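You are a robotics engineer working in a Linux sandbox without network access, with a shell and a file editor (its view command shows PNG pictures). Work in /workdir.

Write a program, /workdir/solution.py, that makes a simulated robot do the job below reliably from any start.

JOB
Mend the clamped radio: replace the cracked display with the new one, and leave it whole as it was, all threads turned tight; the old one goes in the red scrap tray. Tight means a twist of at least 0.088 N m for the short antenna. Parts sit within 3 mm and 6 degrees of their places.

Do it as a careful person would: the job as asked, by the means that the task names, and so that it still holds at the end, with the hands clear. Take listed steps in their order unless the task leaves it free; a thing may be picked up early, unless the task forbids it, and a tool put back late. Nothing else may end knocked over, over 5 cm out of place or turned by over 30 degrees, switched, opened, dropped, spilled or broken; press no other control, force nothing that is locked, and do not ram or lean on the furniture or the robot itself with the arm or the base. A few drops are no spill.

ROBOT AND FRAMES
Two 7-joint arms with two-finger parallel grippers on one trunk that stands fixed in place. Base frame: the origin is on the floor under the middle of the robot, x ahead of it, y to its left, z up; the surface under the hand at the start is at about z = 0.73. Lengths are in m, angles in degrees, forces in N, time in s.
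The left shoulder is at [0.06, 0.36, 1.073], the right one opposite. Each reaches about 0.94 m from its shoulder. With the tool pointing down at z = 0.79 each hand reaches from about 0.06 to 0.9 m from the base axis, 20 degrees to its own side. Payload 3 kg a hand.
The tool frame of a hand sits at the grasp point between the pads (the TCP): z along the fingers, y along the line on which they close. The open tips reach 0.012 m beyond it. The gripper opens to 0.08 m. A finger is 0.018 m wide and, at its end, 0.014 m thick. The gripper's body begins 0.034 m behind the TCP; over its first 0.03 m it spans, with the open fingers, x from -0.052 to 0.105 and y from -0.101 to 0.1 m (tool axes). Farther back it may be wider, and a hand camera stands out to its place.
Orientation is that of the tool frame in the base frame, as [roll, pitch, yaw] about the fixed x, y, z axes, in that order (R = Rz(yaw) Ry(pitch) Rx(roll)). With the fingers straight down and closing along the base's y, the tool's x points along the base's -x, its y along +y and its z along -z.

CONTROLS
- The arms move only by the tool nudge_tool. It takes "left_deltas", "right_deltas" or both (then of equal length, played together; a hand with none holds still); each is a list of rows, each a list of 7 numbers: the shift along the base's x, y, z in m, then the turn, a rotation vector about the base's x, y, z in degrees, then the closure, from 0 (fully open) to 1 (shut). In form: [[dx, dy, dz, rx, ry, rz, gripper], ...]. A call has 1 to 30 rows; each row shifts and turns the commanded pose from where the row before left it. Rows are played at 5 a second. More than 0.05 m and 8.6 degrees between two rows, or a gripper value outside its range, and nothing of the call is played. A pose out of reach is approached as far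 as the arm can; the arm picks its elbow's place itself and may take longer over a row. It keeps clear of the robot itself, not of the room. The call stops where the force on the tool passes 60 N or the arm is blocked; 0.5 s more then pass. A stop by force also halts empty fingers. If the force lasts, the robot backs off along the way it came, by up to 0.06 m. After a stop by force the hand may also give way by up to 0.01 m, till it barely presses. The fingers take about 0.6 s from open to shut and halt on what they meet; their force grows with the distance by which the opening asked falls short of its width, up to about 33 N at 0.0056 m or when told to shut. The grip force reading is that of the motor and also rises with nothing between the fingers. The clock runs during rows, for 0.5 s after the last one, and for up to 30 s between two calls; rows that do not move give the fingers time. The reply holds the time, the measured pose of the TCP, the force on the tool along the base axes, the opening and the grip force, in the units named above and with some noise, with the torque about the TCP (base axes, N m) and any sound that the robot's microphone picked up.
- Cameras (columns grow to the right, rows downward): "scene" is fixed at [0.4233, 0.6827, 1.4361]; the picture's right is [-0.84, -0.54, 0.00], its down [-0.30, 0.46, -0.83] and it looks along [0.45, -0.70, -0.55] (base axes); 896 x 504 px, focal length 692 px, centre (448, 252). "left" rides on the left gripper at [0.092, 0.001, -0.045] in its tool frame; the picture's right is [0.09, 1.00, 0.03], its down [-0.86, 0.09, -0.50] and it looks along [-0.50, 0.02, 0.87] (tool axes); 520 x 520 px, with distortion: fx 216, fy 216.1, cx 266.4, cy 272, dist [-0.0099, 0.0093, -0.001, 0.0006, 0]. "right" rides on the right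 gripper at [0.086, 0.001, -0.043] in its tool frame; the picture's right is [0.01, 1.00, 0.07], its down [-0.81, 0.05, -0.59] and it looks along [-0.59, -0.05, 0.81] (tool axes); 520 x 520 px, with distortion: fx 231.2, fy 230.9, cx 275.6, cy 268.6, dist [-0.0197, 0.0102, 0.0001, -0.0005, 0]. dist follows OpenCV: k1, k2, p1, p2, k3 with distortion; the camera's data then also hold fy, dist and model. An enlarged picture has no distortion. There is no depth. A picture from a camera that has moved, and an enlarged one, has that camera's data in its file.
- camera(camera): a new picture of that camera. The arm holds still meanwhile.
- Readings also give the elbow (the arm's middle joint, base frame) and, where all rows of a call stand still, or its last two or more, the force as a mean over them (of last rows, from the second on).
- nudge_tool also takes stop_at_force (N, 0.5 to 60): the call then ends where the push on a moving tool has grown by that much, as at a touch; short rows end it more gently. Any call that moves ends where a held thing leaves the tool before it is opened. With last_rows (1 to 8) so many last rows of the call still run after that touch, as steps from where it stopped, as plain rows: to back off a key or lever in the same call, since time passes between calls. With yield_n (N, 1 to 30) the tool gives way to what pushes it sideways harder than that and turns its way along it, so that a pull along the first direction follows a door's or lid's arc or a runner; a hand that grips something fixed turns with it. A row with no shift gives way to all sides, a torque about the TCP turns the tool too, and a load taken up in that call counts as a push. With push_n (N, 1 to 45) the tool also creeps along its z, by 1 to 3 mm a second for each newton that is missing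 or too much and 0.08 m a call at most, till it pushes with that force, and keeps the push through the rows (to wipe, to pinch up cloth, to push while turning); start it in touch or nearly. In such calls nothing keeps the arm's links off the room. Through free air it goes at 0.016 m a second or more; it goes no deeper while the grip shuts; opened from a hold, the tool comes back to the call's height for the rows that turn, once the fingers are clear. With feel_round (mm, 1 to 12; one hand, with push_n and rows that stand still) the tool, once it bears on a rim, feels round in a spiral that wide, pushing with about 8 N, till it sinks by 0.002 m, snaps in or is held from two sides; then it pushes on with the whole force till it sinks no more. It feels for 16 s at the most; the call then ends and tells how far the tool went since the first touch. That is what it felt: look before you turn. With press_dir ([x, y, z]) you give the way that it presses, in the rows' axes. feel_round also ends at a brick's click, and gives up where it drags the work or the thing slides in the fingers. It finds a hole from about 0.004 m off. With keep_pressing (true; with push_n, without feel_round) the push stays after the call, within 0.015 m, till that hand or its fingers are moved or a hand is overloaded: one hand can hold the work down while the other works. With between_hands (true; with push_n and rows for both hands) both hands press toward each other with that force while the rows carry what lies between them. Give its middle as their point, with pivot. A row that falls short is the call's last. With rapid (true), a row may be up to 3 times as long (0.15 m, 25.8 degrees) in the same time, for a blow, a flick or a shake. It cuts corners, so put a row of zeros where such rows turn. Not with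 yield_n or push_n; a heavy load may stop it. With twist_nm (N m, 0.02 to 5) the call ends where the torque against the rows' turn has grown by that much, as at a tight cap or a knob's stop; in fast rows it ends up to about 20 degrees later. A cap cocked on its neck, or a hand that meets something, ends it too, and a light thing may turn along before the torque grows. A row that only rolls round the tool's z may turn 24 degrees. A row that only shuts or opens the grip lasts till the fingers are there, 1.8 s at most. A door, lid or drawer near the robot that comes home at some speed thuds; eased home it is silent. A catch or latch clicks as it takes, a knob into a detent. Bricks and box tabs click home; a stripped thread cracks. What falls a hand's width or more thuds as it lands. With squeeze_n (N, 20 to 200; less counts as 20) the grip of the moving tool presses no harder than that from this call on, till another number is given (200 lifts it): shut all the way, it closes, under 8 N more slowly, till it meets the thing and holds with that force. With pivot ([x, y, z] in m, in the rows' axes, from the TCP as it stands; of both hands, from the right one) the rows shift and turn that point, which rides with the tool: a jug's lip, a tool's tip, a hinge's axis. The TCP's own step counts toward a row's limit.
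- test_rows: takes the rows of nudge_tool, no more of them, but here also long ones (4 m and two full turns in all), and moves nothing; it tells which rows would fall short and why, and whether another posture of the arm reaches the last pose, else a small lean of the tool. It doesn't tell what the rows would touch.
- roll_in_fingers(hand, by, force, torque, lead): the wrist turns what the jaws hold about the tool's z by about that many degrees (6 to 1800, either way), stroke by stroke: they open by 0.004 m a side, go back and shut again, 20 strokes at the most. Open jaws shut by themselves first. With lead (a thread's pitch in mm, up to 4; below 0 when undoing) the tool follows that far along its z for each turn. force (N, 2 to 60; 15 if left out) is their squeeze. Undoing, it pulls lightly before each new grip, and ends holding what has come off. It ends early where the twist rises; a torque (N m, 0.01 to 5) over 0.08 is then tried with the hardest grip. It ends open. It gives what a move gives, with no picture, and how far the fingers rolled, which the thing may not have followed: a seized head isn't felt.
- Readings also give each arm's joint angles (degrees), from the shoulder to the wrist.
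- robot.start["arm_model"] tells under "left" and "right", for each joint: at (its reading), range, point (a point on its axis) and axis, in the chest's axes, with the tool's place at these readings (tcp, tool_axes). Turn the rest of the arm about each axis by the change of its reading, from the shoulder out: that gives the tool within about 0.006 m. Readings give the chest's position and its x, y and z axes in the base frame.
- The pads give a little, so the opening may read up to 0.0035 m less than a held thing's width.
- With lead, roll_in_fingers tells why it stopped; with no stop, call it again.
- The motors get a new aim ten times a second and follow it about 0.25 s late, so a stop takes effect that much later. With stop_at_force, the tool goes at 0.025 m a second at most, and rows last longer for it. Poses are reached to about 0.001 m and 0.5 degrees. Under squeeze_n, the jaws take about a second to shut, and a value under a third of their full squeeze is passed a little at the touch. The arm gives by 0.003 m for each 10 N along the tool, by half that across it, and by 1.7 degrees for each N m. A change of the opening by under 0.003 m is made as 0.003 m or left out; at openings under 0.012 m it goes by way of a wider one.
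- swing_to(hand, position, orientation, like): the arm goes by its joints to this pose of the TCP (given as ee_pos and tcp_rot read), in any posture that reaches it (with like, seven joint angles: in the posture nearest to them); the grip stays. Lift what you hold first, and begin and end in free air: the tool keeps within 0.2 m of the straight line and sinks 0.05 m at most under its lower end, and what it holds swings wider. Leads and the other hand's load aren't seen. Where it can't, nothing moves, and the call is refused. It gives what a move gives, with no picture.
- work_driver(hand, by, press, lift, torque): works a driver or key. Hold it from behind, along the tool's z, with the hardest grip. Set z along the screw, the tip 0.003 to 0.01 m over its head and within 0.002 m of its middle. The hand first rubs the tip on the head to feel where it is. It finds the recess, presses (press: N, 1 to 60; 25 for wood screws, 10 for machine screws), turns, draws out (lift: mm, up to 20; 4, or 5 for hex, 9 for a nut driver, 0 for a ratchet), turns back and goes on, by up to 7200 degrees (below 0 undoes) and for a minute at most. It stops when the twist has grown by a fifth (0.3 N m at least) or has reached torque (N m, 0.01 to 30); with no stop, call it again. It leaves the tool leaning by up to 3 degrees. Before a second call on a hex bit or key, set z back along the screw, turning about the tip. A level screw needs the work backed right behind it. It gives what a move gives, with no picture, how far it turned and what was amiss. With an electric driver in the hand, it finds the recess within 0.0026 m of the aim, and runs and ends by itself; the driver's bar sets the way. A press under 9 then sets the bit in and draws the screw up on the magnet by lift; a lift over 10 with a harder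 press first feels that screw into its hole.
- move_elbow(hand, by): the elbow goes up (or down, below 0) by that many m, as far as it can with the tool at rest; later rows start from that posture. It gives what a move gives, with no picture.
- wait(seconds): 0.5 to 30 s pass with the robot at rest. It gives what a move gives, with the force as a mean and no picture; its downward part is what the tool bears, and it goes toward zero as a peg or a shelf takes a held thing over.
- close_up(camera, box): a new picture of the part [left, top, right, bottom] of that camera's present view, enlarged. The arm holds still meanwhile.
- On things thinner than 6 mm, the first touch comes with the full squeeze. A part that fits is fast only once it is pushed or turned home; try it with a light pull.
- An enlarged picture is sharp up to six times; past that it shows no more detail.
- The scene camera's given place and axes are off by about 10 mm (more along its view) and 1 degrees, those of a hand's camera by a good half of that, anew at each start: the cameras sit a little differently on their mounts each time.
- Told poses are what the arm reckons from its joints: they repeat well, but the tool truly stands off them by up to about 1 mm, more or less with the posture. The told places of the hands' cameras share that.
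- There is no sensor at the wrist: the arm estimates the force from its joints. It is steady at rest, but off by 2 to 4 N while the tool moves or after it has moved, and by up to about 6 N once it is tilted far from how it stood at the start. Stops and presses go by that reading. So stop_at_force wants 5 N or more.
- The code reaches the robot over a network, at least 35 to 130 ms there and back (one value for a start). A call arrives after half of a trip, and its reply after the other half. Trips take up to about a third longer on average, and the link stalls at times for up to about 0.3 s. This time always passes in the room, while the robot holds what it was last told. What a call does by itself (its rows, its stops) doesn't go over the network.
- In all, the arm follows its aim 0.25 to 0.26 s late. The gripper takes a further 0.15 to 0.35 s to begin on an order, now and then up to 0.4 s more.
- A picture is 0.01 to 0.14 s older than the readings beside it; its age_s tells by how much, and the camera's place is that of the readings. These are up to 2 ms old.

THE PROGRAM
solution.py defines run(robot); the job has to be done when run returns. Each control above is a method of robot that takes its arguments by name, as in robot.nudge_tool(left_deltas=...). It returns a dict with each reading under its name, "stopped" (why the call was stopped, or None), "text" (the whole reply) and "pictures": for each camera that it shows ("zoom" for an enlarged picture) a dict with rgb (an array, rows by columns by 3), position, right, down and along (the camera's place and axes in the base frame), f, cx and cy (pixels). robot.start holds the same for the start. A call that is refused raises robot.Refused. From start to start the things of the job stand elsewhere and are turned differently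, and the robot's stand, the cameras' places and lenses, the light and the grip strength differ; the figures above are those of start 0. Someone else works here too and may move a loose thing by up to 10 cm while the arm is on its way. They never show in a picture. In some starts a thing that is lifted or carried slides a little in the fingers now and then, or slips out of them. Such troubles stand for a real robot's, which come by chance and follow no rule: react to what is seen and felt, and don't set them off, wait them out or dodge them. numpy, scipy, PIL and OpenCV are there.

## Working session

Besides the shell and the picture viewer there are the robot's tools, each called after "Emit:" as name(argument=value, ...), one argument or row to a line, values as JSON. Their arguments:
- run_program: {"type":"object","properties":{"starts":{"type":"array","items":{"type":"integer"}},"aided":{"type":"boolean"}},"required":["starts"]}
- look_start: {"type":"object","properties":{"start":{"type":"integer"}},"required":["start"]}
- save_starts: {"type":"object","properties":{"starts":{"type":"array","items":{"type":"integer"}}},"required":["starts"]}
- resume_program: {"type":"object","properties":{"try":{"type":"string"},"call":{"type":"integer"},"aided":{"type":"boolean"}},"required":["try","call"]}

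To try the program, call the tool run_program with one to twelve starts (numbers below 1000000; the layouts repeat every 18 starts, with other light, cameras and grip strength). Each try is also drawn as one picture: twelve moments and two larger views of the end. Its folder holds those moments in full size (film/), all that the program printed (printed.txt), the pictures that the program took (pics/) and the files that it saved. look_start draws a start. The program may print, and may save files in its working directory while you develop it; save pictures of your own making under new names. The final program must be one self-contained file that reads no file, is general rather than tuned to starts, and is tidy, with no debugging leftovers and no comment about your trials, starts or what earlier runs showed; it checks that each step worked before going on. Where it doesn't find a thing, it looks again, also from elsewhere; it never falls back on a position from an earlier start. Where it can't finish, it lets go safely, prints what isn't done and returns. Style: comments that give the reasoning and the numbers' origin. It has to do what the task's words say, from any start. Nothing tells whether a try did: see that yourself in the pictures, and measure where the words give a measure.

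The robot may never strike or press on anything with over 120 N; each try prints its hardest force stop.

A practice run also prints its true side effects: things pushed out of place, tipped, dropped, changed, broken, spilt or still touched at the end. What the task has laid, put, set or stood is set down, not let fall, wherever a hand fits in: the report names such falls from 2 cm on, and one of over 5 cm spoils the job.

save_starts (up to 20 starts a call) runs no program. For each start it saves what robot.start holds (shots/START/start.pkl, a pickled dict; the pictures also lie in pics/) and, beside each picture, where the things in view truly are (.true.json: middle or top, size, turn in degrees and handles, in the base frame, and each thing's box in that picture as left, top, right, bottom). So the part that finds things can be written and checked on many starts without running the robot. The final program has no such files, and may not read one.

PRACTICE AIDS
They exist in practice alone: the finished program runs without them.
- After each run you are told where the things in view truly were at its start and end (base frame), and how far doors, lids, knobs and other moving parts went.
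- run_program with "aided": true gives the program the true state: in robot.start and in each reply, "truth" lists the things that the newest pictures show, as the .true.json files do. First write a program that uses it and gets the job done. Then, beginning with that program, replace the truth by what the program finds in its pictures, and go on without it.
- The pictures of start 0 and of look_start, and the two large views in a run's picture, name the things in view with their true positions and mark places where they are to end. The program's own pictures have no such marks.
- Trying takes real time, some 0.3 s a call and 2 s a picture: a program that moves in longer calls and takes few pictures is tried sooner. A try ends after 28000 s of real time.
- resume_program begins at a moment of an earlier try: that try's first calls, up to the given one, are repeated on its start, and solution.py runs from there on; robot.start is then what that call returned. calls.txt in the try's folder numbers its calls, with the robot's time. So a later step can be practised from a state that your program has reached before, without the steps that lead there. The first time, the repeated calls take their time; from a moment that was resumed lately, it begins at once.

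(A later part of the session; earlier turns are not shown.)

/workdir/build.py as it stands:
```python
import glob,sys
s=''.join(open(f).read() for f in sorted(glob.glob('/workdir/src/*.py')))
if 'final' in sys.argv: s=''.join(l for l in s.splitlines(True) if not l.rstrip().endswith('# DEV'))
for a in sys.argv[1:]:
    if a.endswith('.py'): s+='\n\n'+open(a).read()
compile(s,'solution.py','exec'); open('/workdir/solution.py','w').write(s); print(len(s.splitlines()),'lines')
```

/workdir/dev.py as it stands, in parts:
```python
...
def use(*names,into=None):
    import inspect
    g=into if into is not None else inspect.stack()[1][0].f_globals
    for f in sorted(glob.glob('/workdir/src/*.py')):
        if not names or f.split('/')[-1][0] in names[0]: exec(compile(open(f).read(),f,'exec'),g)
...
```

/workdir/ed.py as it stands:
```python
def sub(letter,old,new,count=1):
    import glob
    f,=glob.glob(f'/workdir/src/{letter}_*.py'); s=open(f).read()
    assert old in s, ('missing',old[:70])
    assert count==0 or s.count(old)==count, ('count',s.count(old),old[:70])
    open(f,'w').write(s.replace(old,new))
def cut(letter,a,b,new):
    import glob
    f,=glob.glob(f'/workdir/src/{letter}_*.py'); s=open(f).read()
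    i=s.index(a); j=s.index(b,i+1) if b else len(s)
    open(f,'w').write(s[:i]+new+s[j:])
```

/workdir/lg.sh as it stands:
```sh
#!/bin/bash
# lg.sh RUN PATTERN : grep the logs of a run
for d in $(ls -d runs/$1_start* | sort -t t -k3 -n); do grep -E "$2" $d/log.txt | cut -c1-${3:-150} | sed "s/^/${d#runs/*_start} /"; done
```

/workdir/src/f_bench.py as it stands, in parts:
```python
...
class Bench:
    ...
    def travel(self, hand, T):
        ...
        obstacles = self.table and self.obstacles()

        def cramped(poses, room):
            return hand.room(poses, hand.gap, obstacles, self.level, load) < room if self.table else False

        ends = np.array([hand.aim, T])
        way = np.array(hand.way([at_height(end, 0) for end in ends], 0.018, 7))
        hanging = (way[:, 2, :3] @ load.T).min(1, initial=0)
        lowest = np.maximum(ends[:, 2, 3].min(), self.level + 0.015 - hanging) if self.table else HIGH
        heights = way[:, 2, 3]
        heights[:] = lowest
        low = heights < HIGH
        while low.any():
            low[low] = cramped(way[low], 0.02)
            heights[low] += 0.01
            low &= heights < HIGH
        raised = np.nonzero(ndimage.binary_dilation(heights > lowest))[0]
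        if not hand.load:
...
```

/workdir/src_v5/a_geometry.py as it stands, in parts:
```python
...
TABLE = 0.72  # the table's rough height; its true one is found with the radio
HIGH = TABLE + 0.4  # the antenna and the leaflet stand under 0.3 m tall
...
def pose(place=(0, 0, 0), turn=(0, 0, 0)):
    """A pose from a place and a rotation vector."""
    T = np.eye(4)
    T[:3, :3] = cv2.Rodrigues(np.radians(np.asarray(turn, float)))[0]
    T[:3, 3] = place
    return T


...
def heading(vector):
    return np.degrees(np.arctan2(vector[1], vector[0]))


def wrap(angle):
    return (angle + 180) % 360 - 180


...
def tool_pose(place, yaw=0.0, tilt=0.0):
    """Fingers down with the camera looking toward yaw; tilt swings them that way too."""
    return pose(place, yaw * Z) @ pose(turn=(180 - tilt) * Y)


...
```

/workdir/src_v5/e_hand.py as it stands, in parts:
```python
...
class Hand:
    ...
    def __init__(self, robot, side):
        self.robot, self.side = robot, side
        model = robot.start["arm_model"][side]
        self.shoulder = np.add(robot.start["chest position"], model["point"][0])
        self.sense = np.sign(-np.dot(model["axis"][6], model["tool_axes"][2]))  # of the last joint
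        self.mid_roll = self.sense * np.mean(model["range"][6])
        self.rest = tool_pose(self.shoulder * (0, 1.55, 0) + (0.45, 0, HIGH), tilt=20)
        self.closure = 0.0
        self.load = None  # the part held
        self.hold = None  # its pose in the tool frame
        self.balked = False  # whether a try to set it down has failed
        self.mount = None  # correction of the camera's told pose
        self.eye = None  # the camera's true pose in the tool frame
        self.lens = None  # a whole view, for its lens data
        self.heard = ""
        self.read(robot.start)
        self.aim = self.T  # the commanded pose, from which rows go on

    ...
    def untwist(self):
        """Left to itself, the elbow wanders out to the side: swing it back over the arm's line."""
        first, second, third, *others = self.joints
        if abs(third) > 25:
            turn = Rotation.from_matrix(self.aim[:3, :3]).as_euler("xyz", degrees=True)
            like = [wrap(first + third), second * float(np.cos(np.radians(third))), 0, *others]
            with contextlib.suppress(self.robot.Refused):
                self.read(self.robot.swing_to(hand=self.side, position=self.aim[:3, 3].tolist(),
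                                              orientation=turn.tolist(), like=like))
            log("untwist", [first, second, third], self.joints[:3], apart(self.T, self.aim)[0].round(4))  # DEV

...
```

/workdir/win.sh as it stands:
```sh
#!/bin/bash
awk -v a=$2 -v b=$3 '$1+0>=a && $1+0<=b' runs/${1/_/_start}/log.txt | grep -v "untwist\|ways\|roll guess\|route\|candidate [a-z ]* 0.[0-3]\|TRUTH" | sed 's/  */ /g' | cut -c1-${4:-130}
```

```bash
cd /workdir && ./lg.sh 032 '(placing|pick) (channel|volume)' | cut -c1-100 | grep -E "^(73|83|76|72)"; cat runs/032_start77/pics/000_scene.json | head -c 300; ./lg.sh 032 'still antenna' | cut -c1-100 | awk '$2>500'
```

```text
72  231.4 placing volume knob left [0.7501 0.2297 0.7455] [  0.   0. -60.]
72  255.2 placing channel knob left [0.69   0.2101 0.7447] [  0.   0. -75.]
72  462.7 pick channel knob left [0.6907 0.2103 0.7437] [  0.   0. -75.]
72  497.3 pick volume knob left [0.7507 0.23   0.7437] [  0.   0. -60.]
73  247.3 placing volume knob left [0.6499 0.2285 0.7362] [  0.  -0. -90.]
73  273.6 placing channel knob left [0.6605 0.2995 0.7372] [ -0.   0. -45.]
73  488.5 pick channel knob left [0.6613 0.2994 0.7366] [  0.   0. -45.]
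73  536.5 pick volume knob left [0.6507 0.2295 0.7366] [  0.   0. -90.]
76  240.7 placing volume knob left [0.6194 0.1591 0.7417] [   0.   -0. -120.]
76  265.5 placing channel knob left [0.5603 0.1894 0.742 ] [  0.   0. -60.]
76  421.6 pick channel knob left [0.5599 0.1899 0.7418] [ -0.   0. -60.]
76  458.2 pick volume knob left [0.6211 0.16   0.7418] [  -0.   -0. -120.]
83  243.8 placing volume knob left [0.6304 0.1693 0.7035] [  0.  -0. -60.]
83  295.1 placing channel knob left [0.63  0.2   0.704] [  0.   0. -60.]
83  444.6 pick channel knob left [0.6306 0.2008 0.7033] [ -0.  -0. -60.]
83  481.6 pick volume knob left [0.6231 0.134  0.7033] [  -0.    0. -107.]
{"position": [0.2923, -0.5383, 1.3348], "right": [0.8232, -0.5678, 0.0], "down": [-0.2597, -0.3765, -0.8893], "along": [0.5049, 0.732, -0.4574], "f": 692.4, "cx": 448.0, "cy": 252.0, "age_s": 0.035}72  537.8 still antenna 0.87 [ 1. -2.  0.] 0.0
72  644.8 still antenna 0.8 [0.7637 0.1226 0.    ] 0.0
73  575.5 still antenna 0.8 [ 0.3191 -0.5173  0.    ] 0.0
73  707.1 still antenna 0.72 [-0.3414  0.1535  0.    ] 0.0
74  561.8 still antenna 0.86 [-0.0071 -0.4373  0.    ] 0.0
74  673.5 still antenna 0.82 [-0.2581 -0.0002  0.    ] 0.0
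75  535.8 still antenna 0.75 [ 0.6231 -0.6245  0.    ] 0.0
75  645.6 still antenna 0.23 [ 1.4 -0.4  0. ] 0.0
76  586.8 still antenna 0.58 [-4.7  1.3  0. ] 0.7
76  611.3 still antenna 0.61 [-8.3  3.6  0. ] 0.0
76  624.2 still antenna 0.74 [-1.3  0.8  0. ] 0.0
76  736.6 still antenna 0.82 [1.3 0.3 0. ] 0.0
77  728.9 still antenna 0.87 [ 1.5 -1.8  0. ] 0.0
77  865.1 still antenna 0.79 [-0.2392  0.804   0.    ] 0.0
78  546.4 still antenna 0.88 [-0.4032 -0.4867  0.    ] 0.0
78  684.4 still antenna 0.72 [-0.3972  0.1582  0.    ] 0.0
79  510.2 still antenna 0.91 [ 0.3064 -0.5899  0.    ] 0.0
79  635.2 still antenna 0.85 [0.8856 0.5845 0.    ] 0.0
80  639.1 still antenna 0.86 [ 0.3336 -0.5321  0.    ] 0.0
80  764.5 still antenna 0.57 [-0.6876  0.0389  0.    ] 0.0
81  741.1 still antenna 0.89 [-1.0316 -1.0087  0.    ] 0.0
81  900.5 still antenna 0.77 [ 0.3939 -0.4838  0.    ] 0.0
82  545.6 still antenna 0.81 [ 0.7754 -0.6736  0.    ] 0.0
82  672.2 still antenna 0.71 [-1.1 -2.1  0. ] 0.0
83  526.0 still antenna 0.81 [-0.1718  0.0171  0.    ] 0.0
83  652.4 still antenna 0.77 [-0.5099  0.0326  0.    ] 0.0
```

```bash
cd /workdir && for r in 028 030 032; do ./lg.sh $r "roll \{'torque': 0.14|twist at|slip" | awk '$2>450' | cut -c1-110; done | grep -v "rose to the torque asked" | head -60; grep -h -B1 "roll {'torque': 0.14" runs/0*/log.txt | grep '!!' | sed 's/.*!! //; s/\[.*//' | sort | uniq -c;  grep -h "roll {'torque': 0.14" runs/0*/log.txt | wc -l
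```

```text
68  600.0 roll {'torque': 0.14} 2.0 0.0221 [ 0.2 -1.6  0.5]
69  575.5 roll {'torque': 0.14} 2.0 0.022 [-1.1 -1.5  1.3]
72  641.1 roll {'torque': 0.14} 2.0 0.0236 [-1.3 -3.5 -3.7]
73  703.3 roll {'torque': 0.14} 8.0 0.0227 [0.4811 1.0659 0.3169]
74  669.6 roll {'torque': 0.14} 8.0 0.0222 [0.5 1.6 0.1]
75  641.8 roll {'torque': 0.14} 2.0 0.0222 [-0.2 -2.5  1.1]
76  732.5 roll {'torque': 0.14} 9.0 0.022 [ 0.3257 -0.4853 -0.2709]
77  861.4 roll {'torque': 0.14} 2.0 0.0227 [-0.  -1.  -5.1]
78  680.5 roll {'torque': 0.14} 2.0 0.0224 [-0.0698 -1.0244  0.6035]
79  631.3 roll {'torque': 0.14} 2.0 0.0224 [0.2745 0.9556 0.1046]
80  760.5 roll {'torque': 0.14} 2.0 0.0221 [0.1535 0.1515 0.5573]
81  896.5 roll {'torque': 0.14} 2.0 0.0225 [-1.   2.3  3.1]
82  668.3 roll {'torque': 0.14} 2.0 0.0227 [ 1.8 -1.   1.2]
83  648.4 roll {'torque': 0.14} 1.0 0.0222 [-2.   4.3  0.2]
     42 None the twist at the wrist rose to the torque asked for 
42
```

```bash
cd /workdir && for d in runs/032_* runs/030_*; do echo $d $(grep -h " roll {" $d/log.txt | sed 's/.*roll //; s/\[.*//' | tr -d "{}'" | sed 's/torque: /T/' | awk '{printf "%s | ", $0}'); done; grep -n "roll_in" runs/032_start83/calls.txt | cut -c1-400
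```

```text
runs/032_start72 -900.0 0.0239 | -170.0 0.0141 | T0.1 967.0 0.0239 | T0.14 2.0 0.0236 |
runs/032_start73 -890.0 0.0242 | -350.0 0.0138 | T0.1 1050.0 0.0228 | T0.1 22.0 0.0228 | T0.14 8.0 0.0227 |
runs/032_start74 -920.0 0.0226 | -200.0 0.0133 | T0.1 950.0 0.0222 | T0.14 8.0 0.0222 |
runs/032_start75 -890.0 0.0227 | -170.0 0.0135 | T0.1 1012.0 0.0222 | T0.14 2.0 0.0222 |
runs/032_start76 -880.0 0.0225 | -160.0 0.0133 | T0.1 991.0 0.0221 | T0.14 9.0 0.022 |
runs/032_start77 -910.0 0.0241 | -370.0 0.0139 | T0.1 1020.0 0.0237 | T0.1 210.0 0.0227 | T0.14 2.0 0.0227 |
runs/032_start78 -890.0 0.0224 | -520.0 0.013 | T0.1 1060.0 0.0221 | T0.1 214.0 0.0224 | T0.14 2.0 0.0224 |
runs/032_start79 -900.0 0.0224 | -360.0 0.0135 | T0.1 1050.0 0.0224 | T0.1 86.0 0.0224 | T0.14 2.0 0.0224 |
runs/032_start80 -921.0 0.0225 | -380.0 0.0133 | T0.1 1060.0 0.0221 | T0.1 65.0 0.023 | T0.14 2.0 0.0221 |
runs/032_start81 -880.0 0.0227 | -340.0 0.0135 | T0.1 1060.0 0.0232 | T0.1 164.0 0.0225 | T0.14 2.0 0.0225 |
runs/032_start82 -910.0 0.0227 | -370.0 0.0135 | T0.1 1060.0 0.0224 | T0.1 114.0 0.0227 | T0.14 2.0 0.0227 |
runs/032_start83 -880.0 0.0226 | -160.0 0.0133 | T0.1 919.0 0.0222 | T0.14 1.0 0.0222 |
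runs/030_start68 -920.0 0.0227 | -380.0 0.0132 | T0.1 1050.0 0.0221 | T0.1 230.0 0.0221 | T0.14 2.0 0.0221 |
runs/030_start69 -900.0 0.0224 | -180.0 0.0134 | T0.1 947.0 0.023 | T0.14 2.0 0.022 |
73:73 195.2 s roll_in_fingers
78:78 212.9 s roll_in_fingers
329:329 636.2 s roll_in_fingers
330:330 648.4 s roll_in_fingers
```

```bash
cd /workdir && python - <<'E'
from ed import *
sub('e','''        self.rest = tool_pose(self.shoulder * (0, 1.55, 0) + (0.45, 0, HIGH), tilt=20)
''','''        # Out of the other arm's way, over all that is on the table and under the scene camera.
        self.rest = tool_pose(self.shoulder * (0, 1.55, 0) + (0.45, 0, TABLE + 0.28), tilt=20)
''')
sub('f','''if self.table else HIGH
''','''if self.table else hand.rest[2, 3]
''')
sub('e','''            turn = Rotation.from_matrix(self.aim[:3, :3]).as_euler("xyz", degrees=True)
''','')
sub('e','''orientation=turn.tolist(), like=like))''','''orientation=roll_pitch_yaw(self.aim), like=like))''')
sub('a','''def wrap(angle):''','''def roll_pitch_yaw(T):
    yaw = heading(T[:3, 0])
    T = pose(turn=-yaw * Z) @ T
    return [heading((T[1, 1], -T[1, 2])), heading((T[0, 0], -T[2, 0])), yaw]


def wrap(angle):''')
sub('a','''    return np.degrees(np.arctan2(vector[1], vector[0]))''','''    return float(np.degrees(np.arctan2(vector[1], vector[0])))''')
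E
python - <<'E'
from dev import *
use('abcdefgh')
for r in Rotation.random(200):
    T=np.eye(4);T[:3,:3]=r.as_matrix(); assert np.allclose(Rotation.from_euler('xyz',roll_pitch_yaw(T),degrees=True).as_matrix(),T[:3,:3])
T=tool_pose((0,0,0),33,-90); assert np.allclose(Rotation.from_euler('xyz',roll_pitch_yaw(T),degrees=True).as_matrix(),T[:3,:3]); print('ok')
E
./lg.sh 032 'mount' ; python build.py
```

```text
ok
72   11.8 mount left [-2.2 -2.1 -1.4] 0.77
72  342.9 mount right [-1.1 -7.6 -2.4] 0.96
73   12.7 mount left [ -1.6   7.2 -10.4] 0.96
73  360.7 mount right [-0.9 -8.1 -4.6] 0.95
74   11.0 mount left [  2.7  -1.5 -14.6] 0.97
74  369.8 mount right [-0.9 -6.4 13.8] 0.87
75   12.2 mount left [1.4 1.9 3.5] 0.95
76   11.1 mount left [-1.  -0.6 11. ] 0.98
76  572.9 mount right [-6.8 -0.6  6.8] 0.96
77   11.0 mount left [-2.4 -5.4  0. ] 0.94
77  415.8 mount right [ 2.4 -6.7  1.3] 0.92
78   12.2 mount left [ 0.2 -7.5  6.1] 0.98
79   11.9 mount left [-0.9  2.2 -3.8] 0.88
80   11.2 mount left [-0.2  2.5 -4.3] 0.96
80  428.5 mount right [ 4.6 -4.  -4.8] 0.86
81   10.6 mount left [1.  2.8 0. ] 0.97
81  382.1 mount right [-1.8 -3.4  2.7] 0.88
82   12.9 mount left [-3.5  0.6  5.2] 0.88
83   10.5 mount left [-7.  -4.2  3.7] 0.97
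1900 lines
```

```bash
cd /workdir && python - <<'E'
from ed import *
sub('f','''        lowest = np.maximum(ends[:, 2, 3].min(), self.level + 0.015 - hanging) if self.table else hand.rest[2, 3]
''','''        lowest = (np.maximum(ends[:, 2, 3].min(), self.level + 0.015 - hanging) if hand.load
                  else np.clip(hand.rest[2, 3], *sorted(ends[:, 2, 3])))
''')
E
python build.py drop.py
```

```text
1968 lines
```

Emit:
run_program(
  starts=[19,20,21,22,23,26,27,28,29,30,32,33],
  aided=true,
)

```text
start 19: the program ran to its end; ended at 1345 s after 863 calls; force stops 0; side effects: mend cracked was dropped, not set down; picture: runs/033_start19/film.png
truly, at the start (base frame, m): new display middle [0.761, 0.015, 0.743], turned 4.0 degrees; radio housing middle [0.71, 0.104, 0.817], turned -82.0 degrees; channel knob middle [0.717, 0.103, 0.889], turned -82.0 degrees; volume knob middle [0.72, 0.084, 0.888], turned -82.0 degrees; short antenna middle [0.714, 0.126, 0.922], turned -82.0 degrees; cracked display middle [0.703, 0.103, 0.848], turned -82.0 degrees; red scrap tray top [0.536, 0.047, 0.726], turned -78.0 degrees; tube cap middle [0.509, 0.363, 0.733], turned 145.0 degrees; brush cap middle [0.51, 0.437, 0.743], turned 134.0 degrees
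truly, at the end (base frame, m): new display middle [0.703, 0.103, 0.848], turned -82.0 degrees; radio housing middle [0.71, 0.104, 0.817], turned -82.0 degrees; channel knob middle [0.717, 0.103, 0.889], turned -140.0 degrees; volume knob middle [0.72, 0.084, 0.888], turned 12.0 degrees; short antenna middle [0.714, 0.126, 0.922], turned -147.0 degrees; cracked display middle [0.528, 0.051, 0.732], turned -13.0 degrees; red scrap tray top [0.535, 0.05, 0.726], turned -77.0 degrees; bottle cap middle [0.53, 0.5, 0.736], turned 128.0 degrees; brush cap middle [0.51, 0.437, 0.743], turned 134.0 degrees; cleaning caddy middle [0.587, 0.643, 0.736], turned -88.0 degrees; dusting brush middle [0.636, 0.458, 0.765], turned -129.0 degrees; tube cap middle [0.509, 0.363, 0.733], turned 145.0 degrees; swab tube middle [0.67, 0.397, 0.759], turned -134.0 degrees; cleaner bottle middle [0.778, 0.54, 0.769], turned -56.0 degrees; battery pocket middle [0.761, -0.454, 0.746], turned -93.0 degrees; air blower middle [0.815, 0.446, 0.778], turned -133.0 degrees
The cracked display has fallen into the tray and stays as it lies.

start 20: the program ran to its end; ended at 1168 s after 721 calls; force stops 0; side effects: none; picture: runs/033_start20/film.png
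truly, at the start (base frame, m): new display middle [0.654, 0.005, 0.733], turned -175.0 degrees; radio housing middle [0.627, 0.117, 0.802], turned -90.0 degrees; channel knob middle [0.634, 0.115, 0.867], turned -90.0 degrees; volume knob middle [0.634, 0.097, 0.865], turned -90.0 degrees; short antenna middle [0.634, 0.137, 0.897], turned -90.0 degrees; cracked display middle [0.62, 0.117, 0.829], turned -90.0 degrees; red scrap tray top [0.529, -0.051, 0.719], turned 100.0 degrees; scrap tray middle [0.529, -0.051, 0.726], turned 100.0 degrees; brush cap middle [0.556, 0.435, 0.736], turned 85.0 degrees; tube cap middle [0.511, 0.463, 0.725], turned 73.0 degrees; swab tube middle [0.644, 0.419, 0.751], turned -77.0 degrees; bottle cap middle [0.441, 0.516, 0.728], turned 142.0 degrees; display holder middle [0.735, -0.104, 0.722], turned 48.0 degrees; dusting brush middle [0.613, 0.524, 0.757], turned -50.0 degrees
truly, at the end (base frame, m): new display middle [0.62, 0.117, 0.829], turned -89.0 degrees; radio housing middle [0.627, 0.117, 0.802], turned -90.0 degrees; channel knob middle [0.634, 0.115, 0.867], turned -11.0 degrees; volume knob middle [0.634, 0.097, 0.865], turned 159.0 degrees; short antenna middle [0.634, 0.137, 0.897], turned 155.0 degrees; cracked display middle [0.531, -0.051, 0.724], turned 60.0 degrees; red scrap tray top [0.529, -0.052, 0.719], turned 100.0 degrees; battery pocket middle [0.566, -0.53, 0.762], turned -125.0 degrees; bottle cap middle [0.441, 0.516, 0.728], turned 142.0 degrees; tube cap middle [0.511, 0.463, 0.725], turned 73.0 degrees; dusting brush middle [0.613, 0.524, 0.757], turned -50.0 degrees; battery pocket middle [0.634, -0.529, 0.762], turned -118.0 degrees; brush cap middle [0.556, 0.435, 0.736], turned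 85.0 degrees; cleaning caddy middle [0.558, 0.662, 0.729], turned -90.0 degrees; swab tube middle [0.644, 0.419, 0.751], turned -77.0 degrees; air blower middle [0.763, 0.477, 0.769], turned -106.0 degrees

start 21: the program ran to its end; ended at 1259 s after 783 calls; force stops 0; side effects: none; picture: runs/033_start21/film.png
truly, at the start (base frame, m): new display middle [0.681, 0.127, 0.746], turned 142.0 degrees; radio housing middle [0.618, 0.053, 0.82], turned -92.0 degrees; channel knob middle [0.625, 0.05, 0.891], turned -92.0 degrees; volume knob middle [0.624, 0.032, 0.89], turned -92.0 degrees; short antenna middle [0.626, 0.073, 0.924], turned -92.0 degrees; cracked display middle [0.611, 0.053, 0.851], turned -92.0 degrees; red scrap tray top [0.503, -0.098, 0.729], turned 93.0 degrees; display holder middle [0.678, -0.147, 0.734], turned 34.0 degrees; scrap tray middle [0.503, -0.098, 0.736], turned 93.0 degrees; brush cap middle [0.573, 0.377, 0.744], turned 66.0 degrees
truly, at the end (base frame, m): new display middle [0.612, 0.053, 0.851], turned -91.0 degrees; radio housing middle [0.619, 0.052, 0.82], turned -90.0 degrees; volume knob middle [0.624, 0.032, 0.89], turned -69.0 degrees; short antenna middle [0.626, 0.073, 0.924], turned 138.0 degrees; cracked display middle [0.505, -0.099, 0.735], turned 150.0 degrees; red scrap tray top [0.503, -0.098, 0.729], turned 93.0 degrees; battery pocket middle [0.518, -0.588, 0.748], turned -101.0 degrees; dusting brush middle [0.573, 0.497, 0.763], turned -110.0 degrees; bottle cap middle [0.517, 0.477, 0.737], turned 71.0 degrees; cleaning caddy middle [0.56, 0.647, 0.738], turned -72.0 degrees; tube cap middle [0.536, 0.424, 0.735], turned 65.0 degrees; battery pocket middle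 [0.621, -0.58, 0.748], turned -89.0 degrees; swab tube middle [0.629, 0.46, 0.758], turned -44.0 degrees; brush cap middle [0.573, 0.377, 0.744], turned 66.0 degrees; charger cover middle [0.771, -0.595, 0.77], turned -122.0 degrees; cleaner bottle middle [0.765, 0.468, 0.767], turned -144.0 degrees
FAILED no hand can take the channel knob as it lies

start 22: the program ran to its end; ended at 3767 s after 3775 calls; force stops 0; side effects: mend channel on the floor; mend volume on the floor; picture: runs/033_start22/film.png
truly, at the start (base frame, m): new display middle [0.506, -0.213, 0.749], turned 76.0 degrees; radio housing middle [0.558, 0.008, 0.827], turned -92.0 degrees; channel knob middle [0.565, 0.006, 0.901], turned -92.0 degrees; volume knob middle [0.564, -0.013, 0.9], turned -92.0 degrees; short antenna middle [0.566, 0.028, 0.936], turned -92.0 degrees; cracked display middle [0.551, 0.008, 0.859], turned -92.0 degrees; red scrap tray top [0.652, -0.075, 0.731], turned 82.0 degrees
truly, at the end (base frame, m): new display middle [0.552, 0.008, 0.859], turned -92.0 degrees; radio housing middle [0.558, 0.008, 0.827], turned -90.0 degrees; channel knob middle [0.142, 0.689, 0.014], turned -147.0 degrees; volume knob middle [-0.085, 0.244, 0.016], turned 19.0 degrees; short antenna middle [0.566, 0.028, 0.936], turned -96.0 degrees; cracked display middle [0.652, -0.077, 0.737], turned 30.0 degrees; red scrap tray top [0.652, -0.075, 0.732], turned 82.0 degrees; battery pocket middle [0.454, -0.641, 0.759], turned -56.0 degrees; dusting brush middle [0.587, 0.49, 0.765], turned -91.0 degrees; battery pocket middle [0.553, -0.66, 0.759], turned -130.0 degrees; bottle cap middle [0.451, 0.443, 0.74], turned 130.0 degrees; cleaning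 caddy middle [0.512, 0.649, 0.74], turned -86.0 degrees; brush cap middle [0.496, 0.416, 0.746], turned 85.0 degrees; cleaner bottle middle [0.619, 0.434, 0.769], turned -75.0 degrees; tube cap middle [0.425, 0.361, 0.737], turned 115.0 degrees; swab tube middle [0.594, 0.315, 0.76], turned -78.0 degrees
FAILED the volume knob was not found
FAILED the antenna is not where it should be, also after trying again

start 23: the program ran to its end; ended at 1074 s after 600 calls; force stops 0; side effects: none; picture: runs/033_start23/film.png
truly, at the start (base frame, m): new display middle [0.728, -0.049, 0.742], turned -177.0 degrees; radio housing middle [0.712, 0.068, 0.811], turned -105.0 degrees; channel knob middle [0.718, 0.064, 0.877], turned -105.0 degrees; volume knob middle [0.713, 0.045, 0.876], turned -105.0 degrees; short antenna middle [0.724, 0.086, 0.907], turned -105.0 degrees; cracked display middle [0.705, 0.07, 0.839], turned -105.0 degrees; red scrap tray top [0.812, -0.031, 0.728], turned -81.0 degrees; display holder middle [0.698, -0.143, 0.731], turned -60.0 degrees; brush cap middle [0.752, 0.415, 0.744], turned 35.0 degrees
truly, at the end (base frame, m): new display middle [0.705, 0.07, 0.839], turned -105.0 degrees; radio housing middle [0.712, 0.068, 0.811], turned -105.0 degrees; channel knob middle [0.948, 0.06, 0.731], turned -146.0 degrees; volume knob middle [0.713, 0.045, 0.876], turned -155.0 degrees; short antenna middle [0.724, 0.086, 0.907], turned 171.0 degrees; cracked display middle [0.794, -0.017, 0.746], turned -106.0 degrees; red scrap tray top [0.808, -0.032, 0.728], turned -81.0 degrees; battery pocket middle [0.489, -0.547, 0.756], turned -105.0 degrees; battery pocket middle [0.569, -0.568, 0.756], turned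 -117.0 degrees; tube cap middle [0.634, 0.5, 0.734], turned 93.0 degrees; charger cover middle [0.751, -0.611, 0.778], turned -111.0 degrees; bottle cap middle [0.724, 0.525, 0.736], turned 115.0 degrees; brush cap middle [0.752, 0.415, 0.744], turned 35.0 degrees; circuit card middle [0.662, -0.832, 0.763], turned -105.0 degrees
FAILED no hand can take the channel knob as it lies

start 26: the program ran to its end; ended at 1964 s after 1365 calls; force stops 0; side effects: mend cracked was dropped, not set down; picture: runs/033_start26/film.png
truly, at the start (base frame, m): new display middle [0.824, -0.046, 0.71], turned -46.0 degrees; radio housing middle [0.603, 0.111, 0.78], turned -86.0 degrees; channel knob middle [0.61, 0.109, 0.846], turned -86.0 degrees; volume knob middle [0.612, 0.091, 0.844], turned -86.0 degrees; short antenna middle [0.609, 0.131, 0.876], turned -86.0 degrees; cracked display middle [0.596, 0.11, 0.808], turned -86.0 degrees; red scrap tray top [0.507, -0.059, 0.696], turned -117.0 degrees; swab tube middle [0.545, 0.444, 0.725], turned -86.0 degrees; scrap tray middle [0.507, -0.059, 0.703], turned -117.0 degrees; brush cap middle [0.483, 0.47, 0.711], turned 144.0 degrees; dusting brush middle [0.589, 0.502, 0.73], turned -74.0 degrees; tube cap middle [0.37, 0.44, 0.701], turned 75.0 degrees; air blower middle [0.708, 0.474, 0.741], turned -37.0 degrees; display holder middle [0.739, -0.005, 0.699], turned -53.0 degrees
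truly, at the end (base frame, m): new display middle [0.596, 0.11, 0.808], turned -86.0 degrees; radio housing middle [0.604, 0.111, 0.78], turned -87.0 degrees; channel knob middle [0.628, 0.162, 0.71], turned -84.0 degrees; volume knob middle [0.834, 0.21, 0.7], turned -42.0 degrees; short antenna middle [0.609, 0.131, 0.876], turned -152.0 degrees; cracked display middle [0.469, -0.082, 0.719], turned 75.0 degrees; red scrap tray top [0.507, -0.06, 0.696], turned -117.0 degrees; brush cap middle [0.483, 0.47, 0.711], turned 144.0 degrees; bottle cap middle [0.386, 0.503, 0.704], turned 117.0 degrees; dusting brush middle [0.589, 0.502, 0.73], turned -74.0 degrees; cleaning caddy middle [0.473, 0.639, 0.704], turned -83.0 degrees; swab tube middle [0.545, 0.444, 0.725], turned -86.0 degrees; battery pocket middle [0.609, -0.425, 0.75], turned -120.0 degrees; tube cap middle [0.37, 0.44, 0.701], turned 75.0 degrees; cleaner bottle middle [0.658, 0.563, 0.734], turned -132.0 degrees; battery pocket middle [0.703, -0.482, 0.75], turned -109.0 degrees
FAILED the cracked display was not found
FAILED no hand can take the channel knob as it lies
FAILED no hand can take the volume knob as it lies

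start 27: the program ran to its end; ended at 1016 s after 561 calls; force stops 0; side effects: none; picture: runs/033_start27/film.png
truly, at the start (base frame, m): new display middle [0.744, -0.114, 0.755], turned 58.0 degrees; radio housing middle [0.691, 0.044, 0.823], turned -80.0 degrees; channel knob middle [0.698, 0.043, 0.889], turned -80.0 degrees; volume knob middle [0.702, 0.025, 0.888], turned -80.0 degrees; short antenna middle [0.694, 0.065, 0.919], turned -80.0 degrees; cracked display middle [0.684, 0.042, 0.851], turned -80.0 degrees; red scrap tray top [0.817, 0.011, 0.741], turned -119.0 degrees; swab tube middle [0.662, 0.372, 0.774], turned -131.0 degrees; air blower middle [0.756, 0.353, 0.792], turned -76.0 degrees; brush cap middle [0.501, 0.407, 0.758], turned 46.0 degrees; dusting brush middle [0.534, 0.475, 0.779], turned -114.0 degrees; cleaner bottle middle [0.668, 0.501, 0.784], turned -89.0 degrees
truly, at the end (base frame, m): new display middle [0.685, 0.042, 0.851], turned -80.0 degrees; radio housing middle [0.691, 0.043, 0.823], turned -79.0 degrees; channel knob middle [0.698, 0.043, 0.889], turned -72.0 degrees; volume knob middle [0.702, 0.025, 0.888], turned -74.0 degrees; short antenna middle [0.694, 0.065, 0.919], turned 14.0 degrees; cracked display middle [0.806, 0.018, 0.759], turned -15.0 degrees; red scrap tray top [0.819, 0.012, 0.741], turned -119.0 degrees; dusting brush middle [0.534, 0.475, 0.779], turned -114.0 degrees; bottle cap middle [0.413, 0.465, 0.75], turned 61.0 degrees; cleaning caddy middle [0.493, 0.633, 0.75], turned -81.0 degrees; brush cap middle [0.501, 0.407, 0.758], turned 46.0 degrees; tube cap middle [0.408, 0.392, 0.747], turned 101.0 degrees; cleaner bottle middle [0.668, 0.501,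 0.784], turned -89.0 degrees; swab tube middle [0.662, 0.372, 0.774], turned -131.0 degrees; battery pocket middle [0.794, -0.626, 0.757], turned -35.0 degrees; air blower middle [0.756, 0.353, 0.792], turned -76.0 degrees

start 28: the program ran to its end; ended at 1407 s after 821 calls; force stops 1, the hardest at 74 N; side effects: none; picture: runs/033_start28/film.png
truly, at the start (base frame, m): new display middle [0.69, 0.045, 0.712], turned 107.0 degrees; radio housing middle [0.614, 0.153, 0.782], turned -79.0 degrees; channel knob middle [0.62, 0.152, 0.848], turned -79.0 degrees; volume knob middle [0.624, 0.134, 0.847], turned -79.0 degrees; short antenna middle [0.616, 0.174, 0.879], turned -79.0 degrees; cracked display middle [0.606, 0.151, 0.81], turned -79.0 degrees; red scrap tray top [0.62, -0.059, 0.697], turned -76.0 degrees; scrap tray middle [0.62, -0.059, 0.704], turned -76.0 degrees; swab tube middle [0.521, 0.463, 0.728], turned -107.0 degrees
truly, at the end (base frame, m): new display middle [0.606, 0.151, 0.81], turned -79.0 degrees; radio housing middle [0.613, 0.154, 0.782], turned -79.0 degrees; channel knob middle [0.62, 0.152, 0.848], turned -91.0 degrees; volume knob middle [0.624, 0.134, 0.847], turned -74.0 degrees; short antenna middle [0.616, 0.174, 0.879], turned -77.0 degrees; cracked display middle [0.629, -0.097, 0.702], turned 75.0 degrees; red scrap tray top [0.629, -0.096, 0.697], turned -55.0 degrees; dusting brush middle [0.532, 0.592, 0.734], turned -69.0 degrees; brush cap middle [0.444, 0.478, 0.713], turned 99.0 degrees; bottle cap middle [0.422, 0.59, 0.706], turned 48.0 degrees; swab tube middle [0.521, 0.463, 0.728], turned -107.0 degrees; tube cap middle [0.346, 0.509, 0.703], turned 155.0 degrees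; cleaner bottle middle [0.604, 0.625, 0.738], turned -124.0 degrees; air blower middle [0.624, 0.497, 0.746], turned -65.0 degrees; battery pocket middle [0.695, -0.453, 0.761], turned -71.0 degrees; cleaning caddy middle [0.45, 0.778, 0.706], turned -85.0 degrees

start 29: the program ran to its end; ended at 1051 s after 608 calls; force stops 0; side effects: none; picture: runs/033_start29/film.png
truly, at the start (base frame, m): new display middle [0.573, -0.166, 0.71], turned -69.0 degrees; radio housing middle [0.581, 0.016, 0.787], turned -84.0 degrees; channel knob middle [0.588, 0.015, 0.86], turned -84.0 degrees; volume knob middle [0.59, -0.004, 0.859], turned -84.0 degrees; short antenna middle [0.586, 0.037, 0.894], turned -84.0 degrees; cracked display middle [0.574, 0.016, 0.818], turned -84.0 degrees; red scrap tray top [0.698, -0.069, 0.693], turned -176.0 degrees; swab tube middle [0.541, 0.325, 0.724], turned -111.0 degrees; antenna holder middle [0.706, 0.336, 0.702], turned 108.0 degrees; air blower middle [0.608, 0.435, 0.742], turned -36.0 degrees; dusting brush middle [0.499, 0.433, 0.729], turned -34.0 degrees; tube cap middle [0.409, 0.308, 0.699], turned 109.0 degrees; cleaner bottle middle [0.655, 0.482, 0.734], turned -32.0 degrees; brush cap middle [0.428, 0.424, 0.709], turned 73.0 degrees; leaflet middle [0.883, 0.087, 0.82], turned -83.0 degrees
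truly, at the end (base frame, m): new display middle [0.574, 0.015, 0.818], turned -84.0 degrees; radio housing middle [0.581, 0.016, 0.787], turned -84.0 degrees; channel knob middle [0.588, 0.015, 0.86], turned -51.0 degrees; volume knob middle [0.59, -0.004, 0.859], turned -55.0 degrees; short antenna middle [0.586, 0.037, 0.894], turned -45.0 degrees; cracked display middle [0.699, -0.07, 0.714], turned 150.0 degrees; red scrap tray top [0.699, -0.07, 0.693], turned -176.0 degrees; battery pocket middle [0.558, -0.621, 0.749], turned -85.0 degrees; dusting brush middle [0.499, 0.433, 0.729], turned -34.0 degrees; bottle cap middle [0.377, 0.49, 0.702], turned 66.0 degrees; cleaning caddy middle [0.446, 0.645, 0.702], turned -84.0 degrees; brush cap middle [0.428, 0.424, 0.709], turned 73.0 degrees; battery pocket middle [0.653, -0.547, 0.749], turned -85.0 degrees; air blower middle [0.608, 0.435, 0.742], turned -36.0 degrees; cleaner bottle middle [0.655, 0.482, 0.734], turned -32.0 degrees; swab tube middle [0.541, 0.325, 0.724], turned -111.0 degrees

start 30: the program ran to its end; ended at 1294 s after 801 calls; force stops 0; side effects: none; picture: runs/033_start30/film.png
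truly, at the start (base frame, m): new display middle [0.615, 0.037, 0.705], turned 120.0 degrees; radio housing middle [0.751, 0.077, 0.776], turned -79.0 degrees; channel knob middle [0.759, 0.077, 0.844], turned -79.0 degrees; volume knob middle [0.762, 0.057, 0.842], turned -79.0 degrees; short antenna middle [0.754, 0.099, 0.875], turned -79.0 degrees; cracked display middle [0.744, 0.076, 0.805], turned -79.0 degrees; red scrap tray top [0.679, -0.081, 0.69], turned 81.0 degrees; tube cap middle [0.54, 0.354, 0.696], turned 91.0 degrees; bottle cap middle [0.521, 0.447, 0.698], turned 88.0 degrees; swab tube middle [0.688, 0.38, 0.721], turned -43.0 degrees; brush cap middle [0.643, 0.458, 0.706], turned 47.0 degrees; dusting brush middle [0.696, 0.488, 0.727], turned -64.0 degrees; air blower middle [0.777, 0.385, 0.739], turned -46.0 degrees
truly, at the end (base frame, m): new display middle [0.744, 0.075, 0.805], turned -79.0 degrees; radio housing middle [0.752, 0.077, 0.776], turned -78.0 degrees; channel knob middle [0.759, 0.077, 0.844], turned 174.0 degrees; volume knob middle [0.762, 0.057, 0.842], turned 180.0 degrees; short antenna middle [0.754, 0.099, 0.875], turned -76.0 degrees; cracked display middle [0.681, -0.081, 0.709], turned 135.0 degrees; red scrap tray top [0.68, -0.082, 0.69], turned 81.0 degrees; bottle cap middle [0.521, 0.447, 0.698], turned 88.0 degrees; cleaning caddy middle [0.561, 0.629, 0.699], turned -82.0 degrees; brush cap middle [0.643, 0.458, 0.706], turned 47.0 degrees; dusting brush middle [0.696, 0.488, 0.727], turned -64.0 degrees; tube cap middle [0.54, 0.354, 0.696], turned 91.0 degrees; swab tube middle [0.688, 0.38, 0.721], turned -43.0 degrees; cleaner bottle middle [0.766, 0.533, 0.731], turned -84.0 degrees

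start 32: the program ran to its end; ended at 3392 s after 2667 calls; force stops 0; side effects: none; picture: runs/033_start32/film.png
truly, at the start (base frame, m): new display middle [0.518, 0.131, 0.745], turned 100.0 degrees; radio housing middle [0.683, 0.189, 0.816], turned -81.0 degrees; channel knob middle [0.689, 0.189, 0.884], turned -81.0 degrees; volume knob middle [0.692, 0.17, 0.882], turned -81.0 degrees; short antenna middle [0.686, 0.21, 0.915], turned -81.0 degrees; cracked display middle [0.675, 0.188, 0.845], turned -81.0 degrees; red scrap tray top [0.593, -0.013, 0.73], turned -64.0 degrees; swab tube middle [0.605, 0.489, 0.76], turned -65.0 degrees; tube cap middle [0.436, 0.543, 0.736], turned 133.0 degrees
truly, at the end (base frame, m): new display middle [0.57, 0.171, 0.745], turned -120.0 degrees; radio housing middle [0.682, 0.19, 0.816], turned -81.0 degrees; channel knob middle [0.689, 0.189, 0.884], turned -58.0 degrees; volume knob middle [0.692, 0.17, 0.882], turned 157.0 degrees; short antenna middle [0.686, 0.21, 0.915], turned 124.0 degrees; cracked display middle [0.676, 0.188, 0.845], turned -81.0 degrees; red scrap tray top [0.593, -0.013, 0.73], turned -64.0 degrees; tube cap middle [0.436, 0.543, 0.736], turned 133.0 degrees; bottle cap middle [0.436, 0.628, 0.738], turned 101.0 degrees; brush cap middle [0.567, 0.581, 0.745], turned 137.0 degrees; dusting brush middle [0.596, 0.651, 0.765], turned -45.0 degrees; swab tube middle [0.605, 0.489, 0.76], turned -65.0 degrees; cleaner bottle middle [0.674, 0.639, 0.769], turned -102.0 degrees; cleaning caddy middle [0.518, 0.799, 0.739], turned -78.0 degrees; antenna holder middle [0.733, 0.439, 0.737], turned -91.0 degrees; battery pocket middle [0.755, -0.448, 0.748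], turned -101.0 degrees
FAILED no hand can bring the cracked display to the tray
FAILED the new display does not go on, also after trying again

start 33: the program ran to its end; ended at 2394 s after 1693 calls; force stops 0; side effects: mend cracked was dropped, not set down; picture: runs/033_start33/film.png
truly, at the start (base frame, m): new display middle [0.695, 0.033, 0.749], turned 153.0 degrees; radio housing middle [0.648, -0.088, 0.822], turned -103.0 degrees; channel knob middle [0.654, -0.091, 0.891], turned -103.0 degrees; volume knob middle [0.65, -0.109, 0.889], turned -103.0 degrees; short antenna middle [0.659, -0.07, 0.923], turned -103.0 degrees; cracked display middle [0.642, -0.086, 0.851], turned -103.0 degrees; red scrap tray top [0.556, -0.252, 0.734], turned 92.0 degrees; scrap tray middle [0.556, -0.252, 0.741], turned 92.0 degrees; display holder middle [0.741, -0.33, 0.738], turned -37.0 degrees; brush cap middle [0.673, 0.227, 0.748], turned 118.0 degrees
truly, at the end (base frame, m): new display middle [0.642, -0.087, 0.851], turned -103.0 degrees; radio housing middle [0.649, -0.088, 0.822], turned -104.0 degrees; channel knob middle [0.654, -0.091, 0.891], turned -48.0 degrees; volume knob middle [0.65, -0.109, 0.889], turned 54.0 degrees; short antenna middle [0.655, -0.047, 0.782], turned -129.0 degrees; cracked display middle [0.563, -0.399, 0.736], turned 82.0 degrees; red scrap tray top [0.556, -0.252, 0.734], turned 92.0 degrees; battery pocket middle [0.431, -0.673, 0.747], turned -55.0 degrees; battery pocket middle [0.577, -0.645, 0.747], turned -118.0 degrees; bottle cap middle [0.576, 0.369, 0.741], turned 41.0 degrees; charger cover middle [0.695, -0.733, 0.769], turned -125.0 degrees; tube cap middle [0.594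, 0.299, 0.739], turned 102.0 degrees; cleaning caddy middle [0.74, 0.507, 0.742], turned -105.0 degrees; scrap tray middle [0.556, -0.252, 0.741], turned 92.0 degrees; dusting brush middle [0.716, 0.308, 0.767], turned -136.0 degrees
FAILED the cracked display was not found
FAILED no hand can take the antenna as it lies
```

```bash
cd /workdir && python build.py; ./lg.sh 033 'mount' | awk '{print $NF}' | tr '\n' ' '; echo; python summ.py 033 19 21 22 23 | cut -c1-170
```

```text
1901 lines
0.9 0.92 0.96 0.95 0.92 0.91 0.95 0.94 0.98 0.88 0.93 0.94 0.98 0.95 0.98 0.96 0.88 0.95 0.95 0.96 0.94 
== 19 [94 new 38,-95,20 t0 .61 e1]
 228 ant @-40,112,261: [260 ant -40,108,43 t0 .79 e1]
 280 vol @7,-22,207: seat.56
 334 cha @-45,112,209: [367 cha -55,74,9 t0 .82 e1] [403 ant -11,155,7 t91 .76 e1]
 464 cra @-166,-24,224: [513 cra -188,-26,9 t90 .63 e1]
 568 new @-78,-123,72: [623 new -71,-122,20 t0 .59 e1]
 736 hou @-105,183,266: [787 hou 67,183,36 t90 .73 e1] [1035 vol 60,100,8 t0 .65 e1] [1124 ant 1,148,7 t91 .72 e1] [1199 ant -97,234,43 t0 .82 e1]
== 21
 205 ant @-13,62,259: [237 ant -13,233,7 t91 .84 e1]
 346 cra @-96,-123,224: [391 cra -88,-284,5 t90 .75 e2]
 478 new @61,76,158: [527 new 60,74,20 t0 .68 e1]
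 631 hou @-36,81,299: [680 hou -47,95,60 t0 .83 e1]
 756 cha @23,64,205: [788 cha 25,64,10 t0 .65 e2] [875 cha 25,64,10 t0 .72 e1] [931 cha 25,64,10 t0 .7 e1] FAIL
 960 vol @25,64,206: [991 vol 82,92,8 t87 .8 e2]
== 22 [95 new -45,-222,20 t0 .7 e1]
 209 ant @-9,52,272: seat.15 [249 ant -8,51,55 t0 .71 e1]
 272 SLIP @38,89,222: [381 vol -650,215,-712 t87 .22.25.3 NONE] FAIL
 456 hou @-19,19,310: seat.11 [522 hou -84,172,18 t90 .75 e2] [657 vol -650,215,-712 t87 .14.26.27 NONE]
 694 cra @6,-13,249: seat.35 [753 cra -129,-134,4 t90 .71 e1] [882 vol -650,215,-712 t87 .19.29.24 NONE]
 947 new @-33,-156,130: [994 new -33,-160,20 t0 .73 e2] [1115 vol -650,215,-712 t87 .28.24.26 NONE] <in the fingers> [1273 vol -650,215,-712 t87 .14.23.27 NONE]
 1347 SLIP @-66,291,151: [1399 hou 27,261,28 t90 .77 e2] [1523 vol -650,215,-712 t87 .05.29.26 NONE]
 1599 SLIP @-54,64,314: [1645 hou 62,185,21 t87 .6 e3] [1771 vol -650,215,-712 t87 .19.29.25 NONE] [1876 hou -126,114,62 t0 .85 e1] [2001 vol -650,215,-712 t87 .2.24.28 N
== 23 [91 new 45,-109,19 t0 .65 e1]
 230 ant @-61,149,244: [261 ant -57,145,41 t0 .84 e1]
 307 cha @8,31,189: seat.06 [352 cha 230,52,8 t90 .57 e1]
 404 cra @-12,0,165: seat.58
 485 new @-113,-89,68: [531 new -107,-104,6 t90 .69 e1]
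 647 hou @-93,56,279: [697 hou -96,54,57 t0 .75 e1] FAIL
 783 vol @22,26,194: seat.1 [829 vol 5,318,10 t90 .78 e1]
```

```bash
cd /workdir && python summ.py 033 26 28 32 33 | cut -c1-200 | sed 's/\[[0-9]* cra [^]]*NONE\]/[N]/g'; ./win.sh 033_21 785 960 150 | grep -v "candidate\|ways"; ./win.sh 033_22 255 275 150 | grep -v "candidate\|ways"
```

```text
== 26
 223 ant @-39,106,246: [255 ant -39,104,40 t0 .75 e1]
 364 cra @-92,-130,212: [N] FAIL
 616 new @32,-143,54: [661 new 38,-148,18 t0 .68 e2] [N]
 936 hou @-103,59,217: [979 hou -182,51,29 t90 .79 e1] [N]
 1297 cha @26,45,195: seat.14 [1341 cha 28,49,18 t0 .71 e1] [N] FAIL
 1574 vol @6,-21,194: seat.1 [1617 vol 237,82,8 t0 .83 e1] [N] FAIL
== 28
 222 ant @-45,116,244: [254 ant -45,111,41 t0 .85 e1]
 366 cra @-21,-86,212: [411 cra -127,-115,5 t90 .71 e2] [488 scr -32,-247,11 t0 .73 e1]
 548 new @51,-106,214: [593 new 49,-109,19 t0 .62 e1]
 720 hou @-124,62,281: [767 hou -65,-17,30 t90 .73 e2]
 816 SLIP @-67,-57,198: [865 hou -67,-46,30 t90 .65 e1]
 993 cha @100,135,34: [1027 cha 126,135,7 t90 .68 e1] <it was sent>
 1190 vol @53,137,168: [1226 vol 54,135,8 t0 .72 e1]
== 32
 228 ant @-59,160,95: [260 ant -58,159,41 t0 .87 e0]
 286 vol @57,133,82: [317 vol 57,132,8 t0 .72 e1]
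 336 cha @7,-2,196: seat.9
 403 hou @-105,197,251: [452 hou 40,157,19 t90 .72 e1]
 495 cra @-11,0,208: seat.37 [552 cra -7,12,124 t18 .61 e103] [613 ant -33,113,7 t92 .79 e2] <it was sent> seat.35 [721 cra -7,12,124 t18 .5 e108] FAIL
 778 new @-48,-8,214: seat.38 [831 new -163,-34,5 t90 .7 e1] <not go on> <not go on> <not go on> <in the fingers> <not go on> <not go on> FAIL [3098 vol 165,118,8 t0 .82 e0]
== 33 [96 new 18,128,19 t0 .71 e2]
 215 ant @-7,48,257: seat.08 [346 ant -3,41,52 t0 .41.38.4 e190]
 485 cra @-51,-177,110: [694 cra -13,-323,6 t90 .33.31.35 e147] [N] FAIL
 992 SLIP @19,132,54:
 992 new @19,132,54: [1039 new 17,129,19 t0 .75 e2] [N]
 1326 hou @-141,11,296: [1377 hou -97,-74,19 t90 .66 e1] [N]
 1714 cha @-35,127,171: [1747 cha -33,130,10 t0 .77 e1] [N]
 2023 vol @14,130,34: [2059 vol 3,139,9 t87 .85 e1] [2247 cra -13,-323,6 t90 .33.3.36 e318] FAIL
 788.3 locate channel knob 0.65 [0.6454 0.1179 0.7258]
 788.3 make room volume knob inf
 796.5 plan volume knob 837 0.1
 796.5 pick volume knob left [0.6799 0.1969 0.7408] [ 0. -0. 30.]
 802.3 still volume knob 0.86 [-0.5 1.6 0. ] 0.0
 809.6 close volume knob 0.0174 0.0178 1
 810.8 plan volume knob 17 0.1
 810.8 placing volume knob left [0.68 0.27 0.7411] [ -0. -0. -75.]
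 815.2 hold volume knob 0.91 [-0.3501 0.0177 0.0601] [-0. -0. -0.]
 819.9 set down volume knob 0.0
 822.0 still volume knob 0.86 [ 0.3461 -0.1723 0. ] 0.0
 826.7 plan channel knob 17 14.3
 826.7 pick channel knob left [0.6454 0.1179 0.7408] [-35. 35. 45.]
 837.5 still channel knob 0.88 [-2.5 -0.6 0. ] 0.0
 842.1 RECOVER the channel knob is not where it should be
 875.5 locate channel knob 0.72 [0.6448 0.1176 0.7258]
 883.9 plan channel knob 17 19.2
 883.9 pick channel knob left [0.6448 0.1176 0.7408] [-35. 35. 45.]
 893.1 still channel knob 0.92 [-1.9 -0.4 0. ] 0.0
 898.9 RECOVER the channel knob is not where it should be
 931.8 locate channel knob 0.7 [0.6448 0.118 0.7258]
 939.4 plan channel knob 0 inf
 939.4 FAILED fit the channel knob no hand can take the channel knob as it lies
 939.4 ===== fit the volume knob
 939.4 pick volume knob left [0.6806 0.2708 0.7398] [ 0. 0. -165.]
 947.6 still volume knob 0.97 [ 0.8978 -0.8403 0. ] 0.0
 955.2 close volume knob 0.0176 0.0178 1
 266.0 close volume knob 0.017 0.0176 1
 267.0 pulled volume knob [-0.1697 -0.0611 0.4049] [ 0.0968 -0.1031 0.1653]
 269.6 !! pop None [ 0.5641 -0.0136 0.9422]
 269.6 hold volume knob 0.94 [-2.3 0.1 1.3] [-0. -0. 0.]
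 269.6 plan volume knob 17 0.0
 269.6 placing volume knob left [0.6205 0.1623 0.7444] [ 0. 0. -105.]
 272.4 !! thud, thud stopped in row 9 (left hand): the held thing left the tool; the commanded pose is now the [0.5989 0.0951 0.9502]
 272.4 RECOVER the volume knob is not where it should be
```

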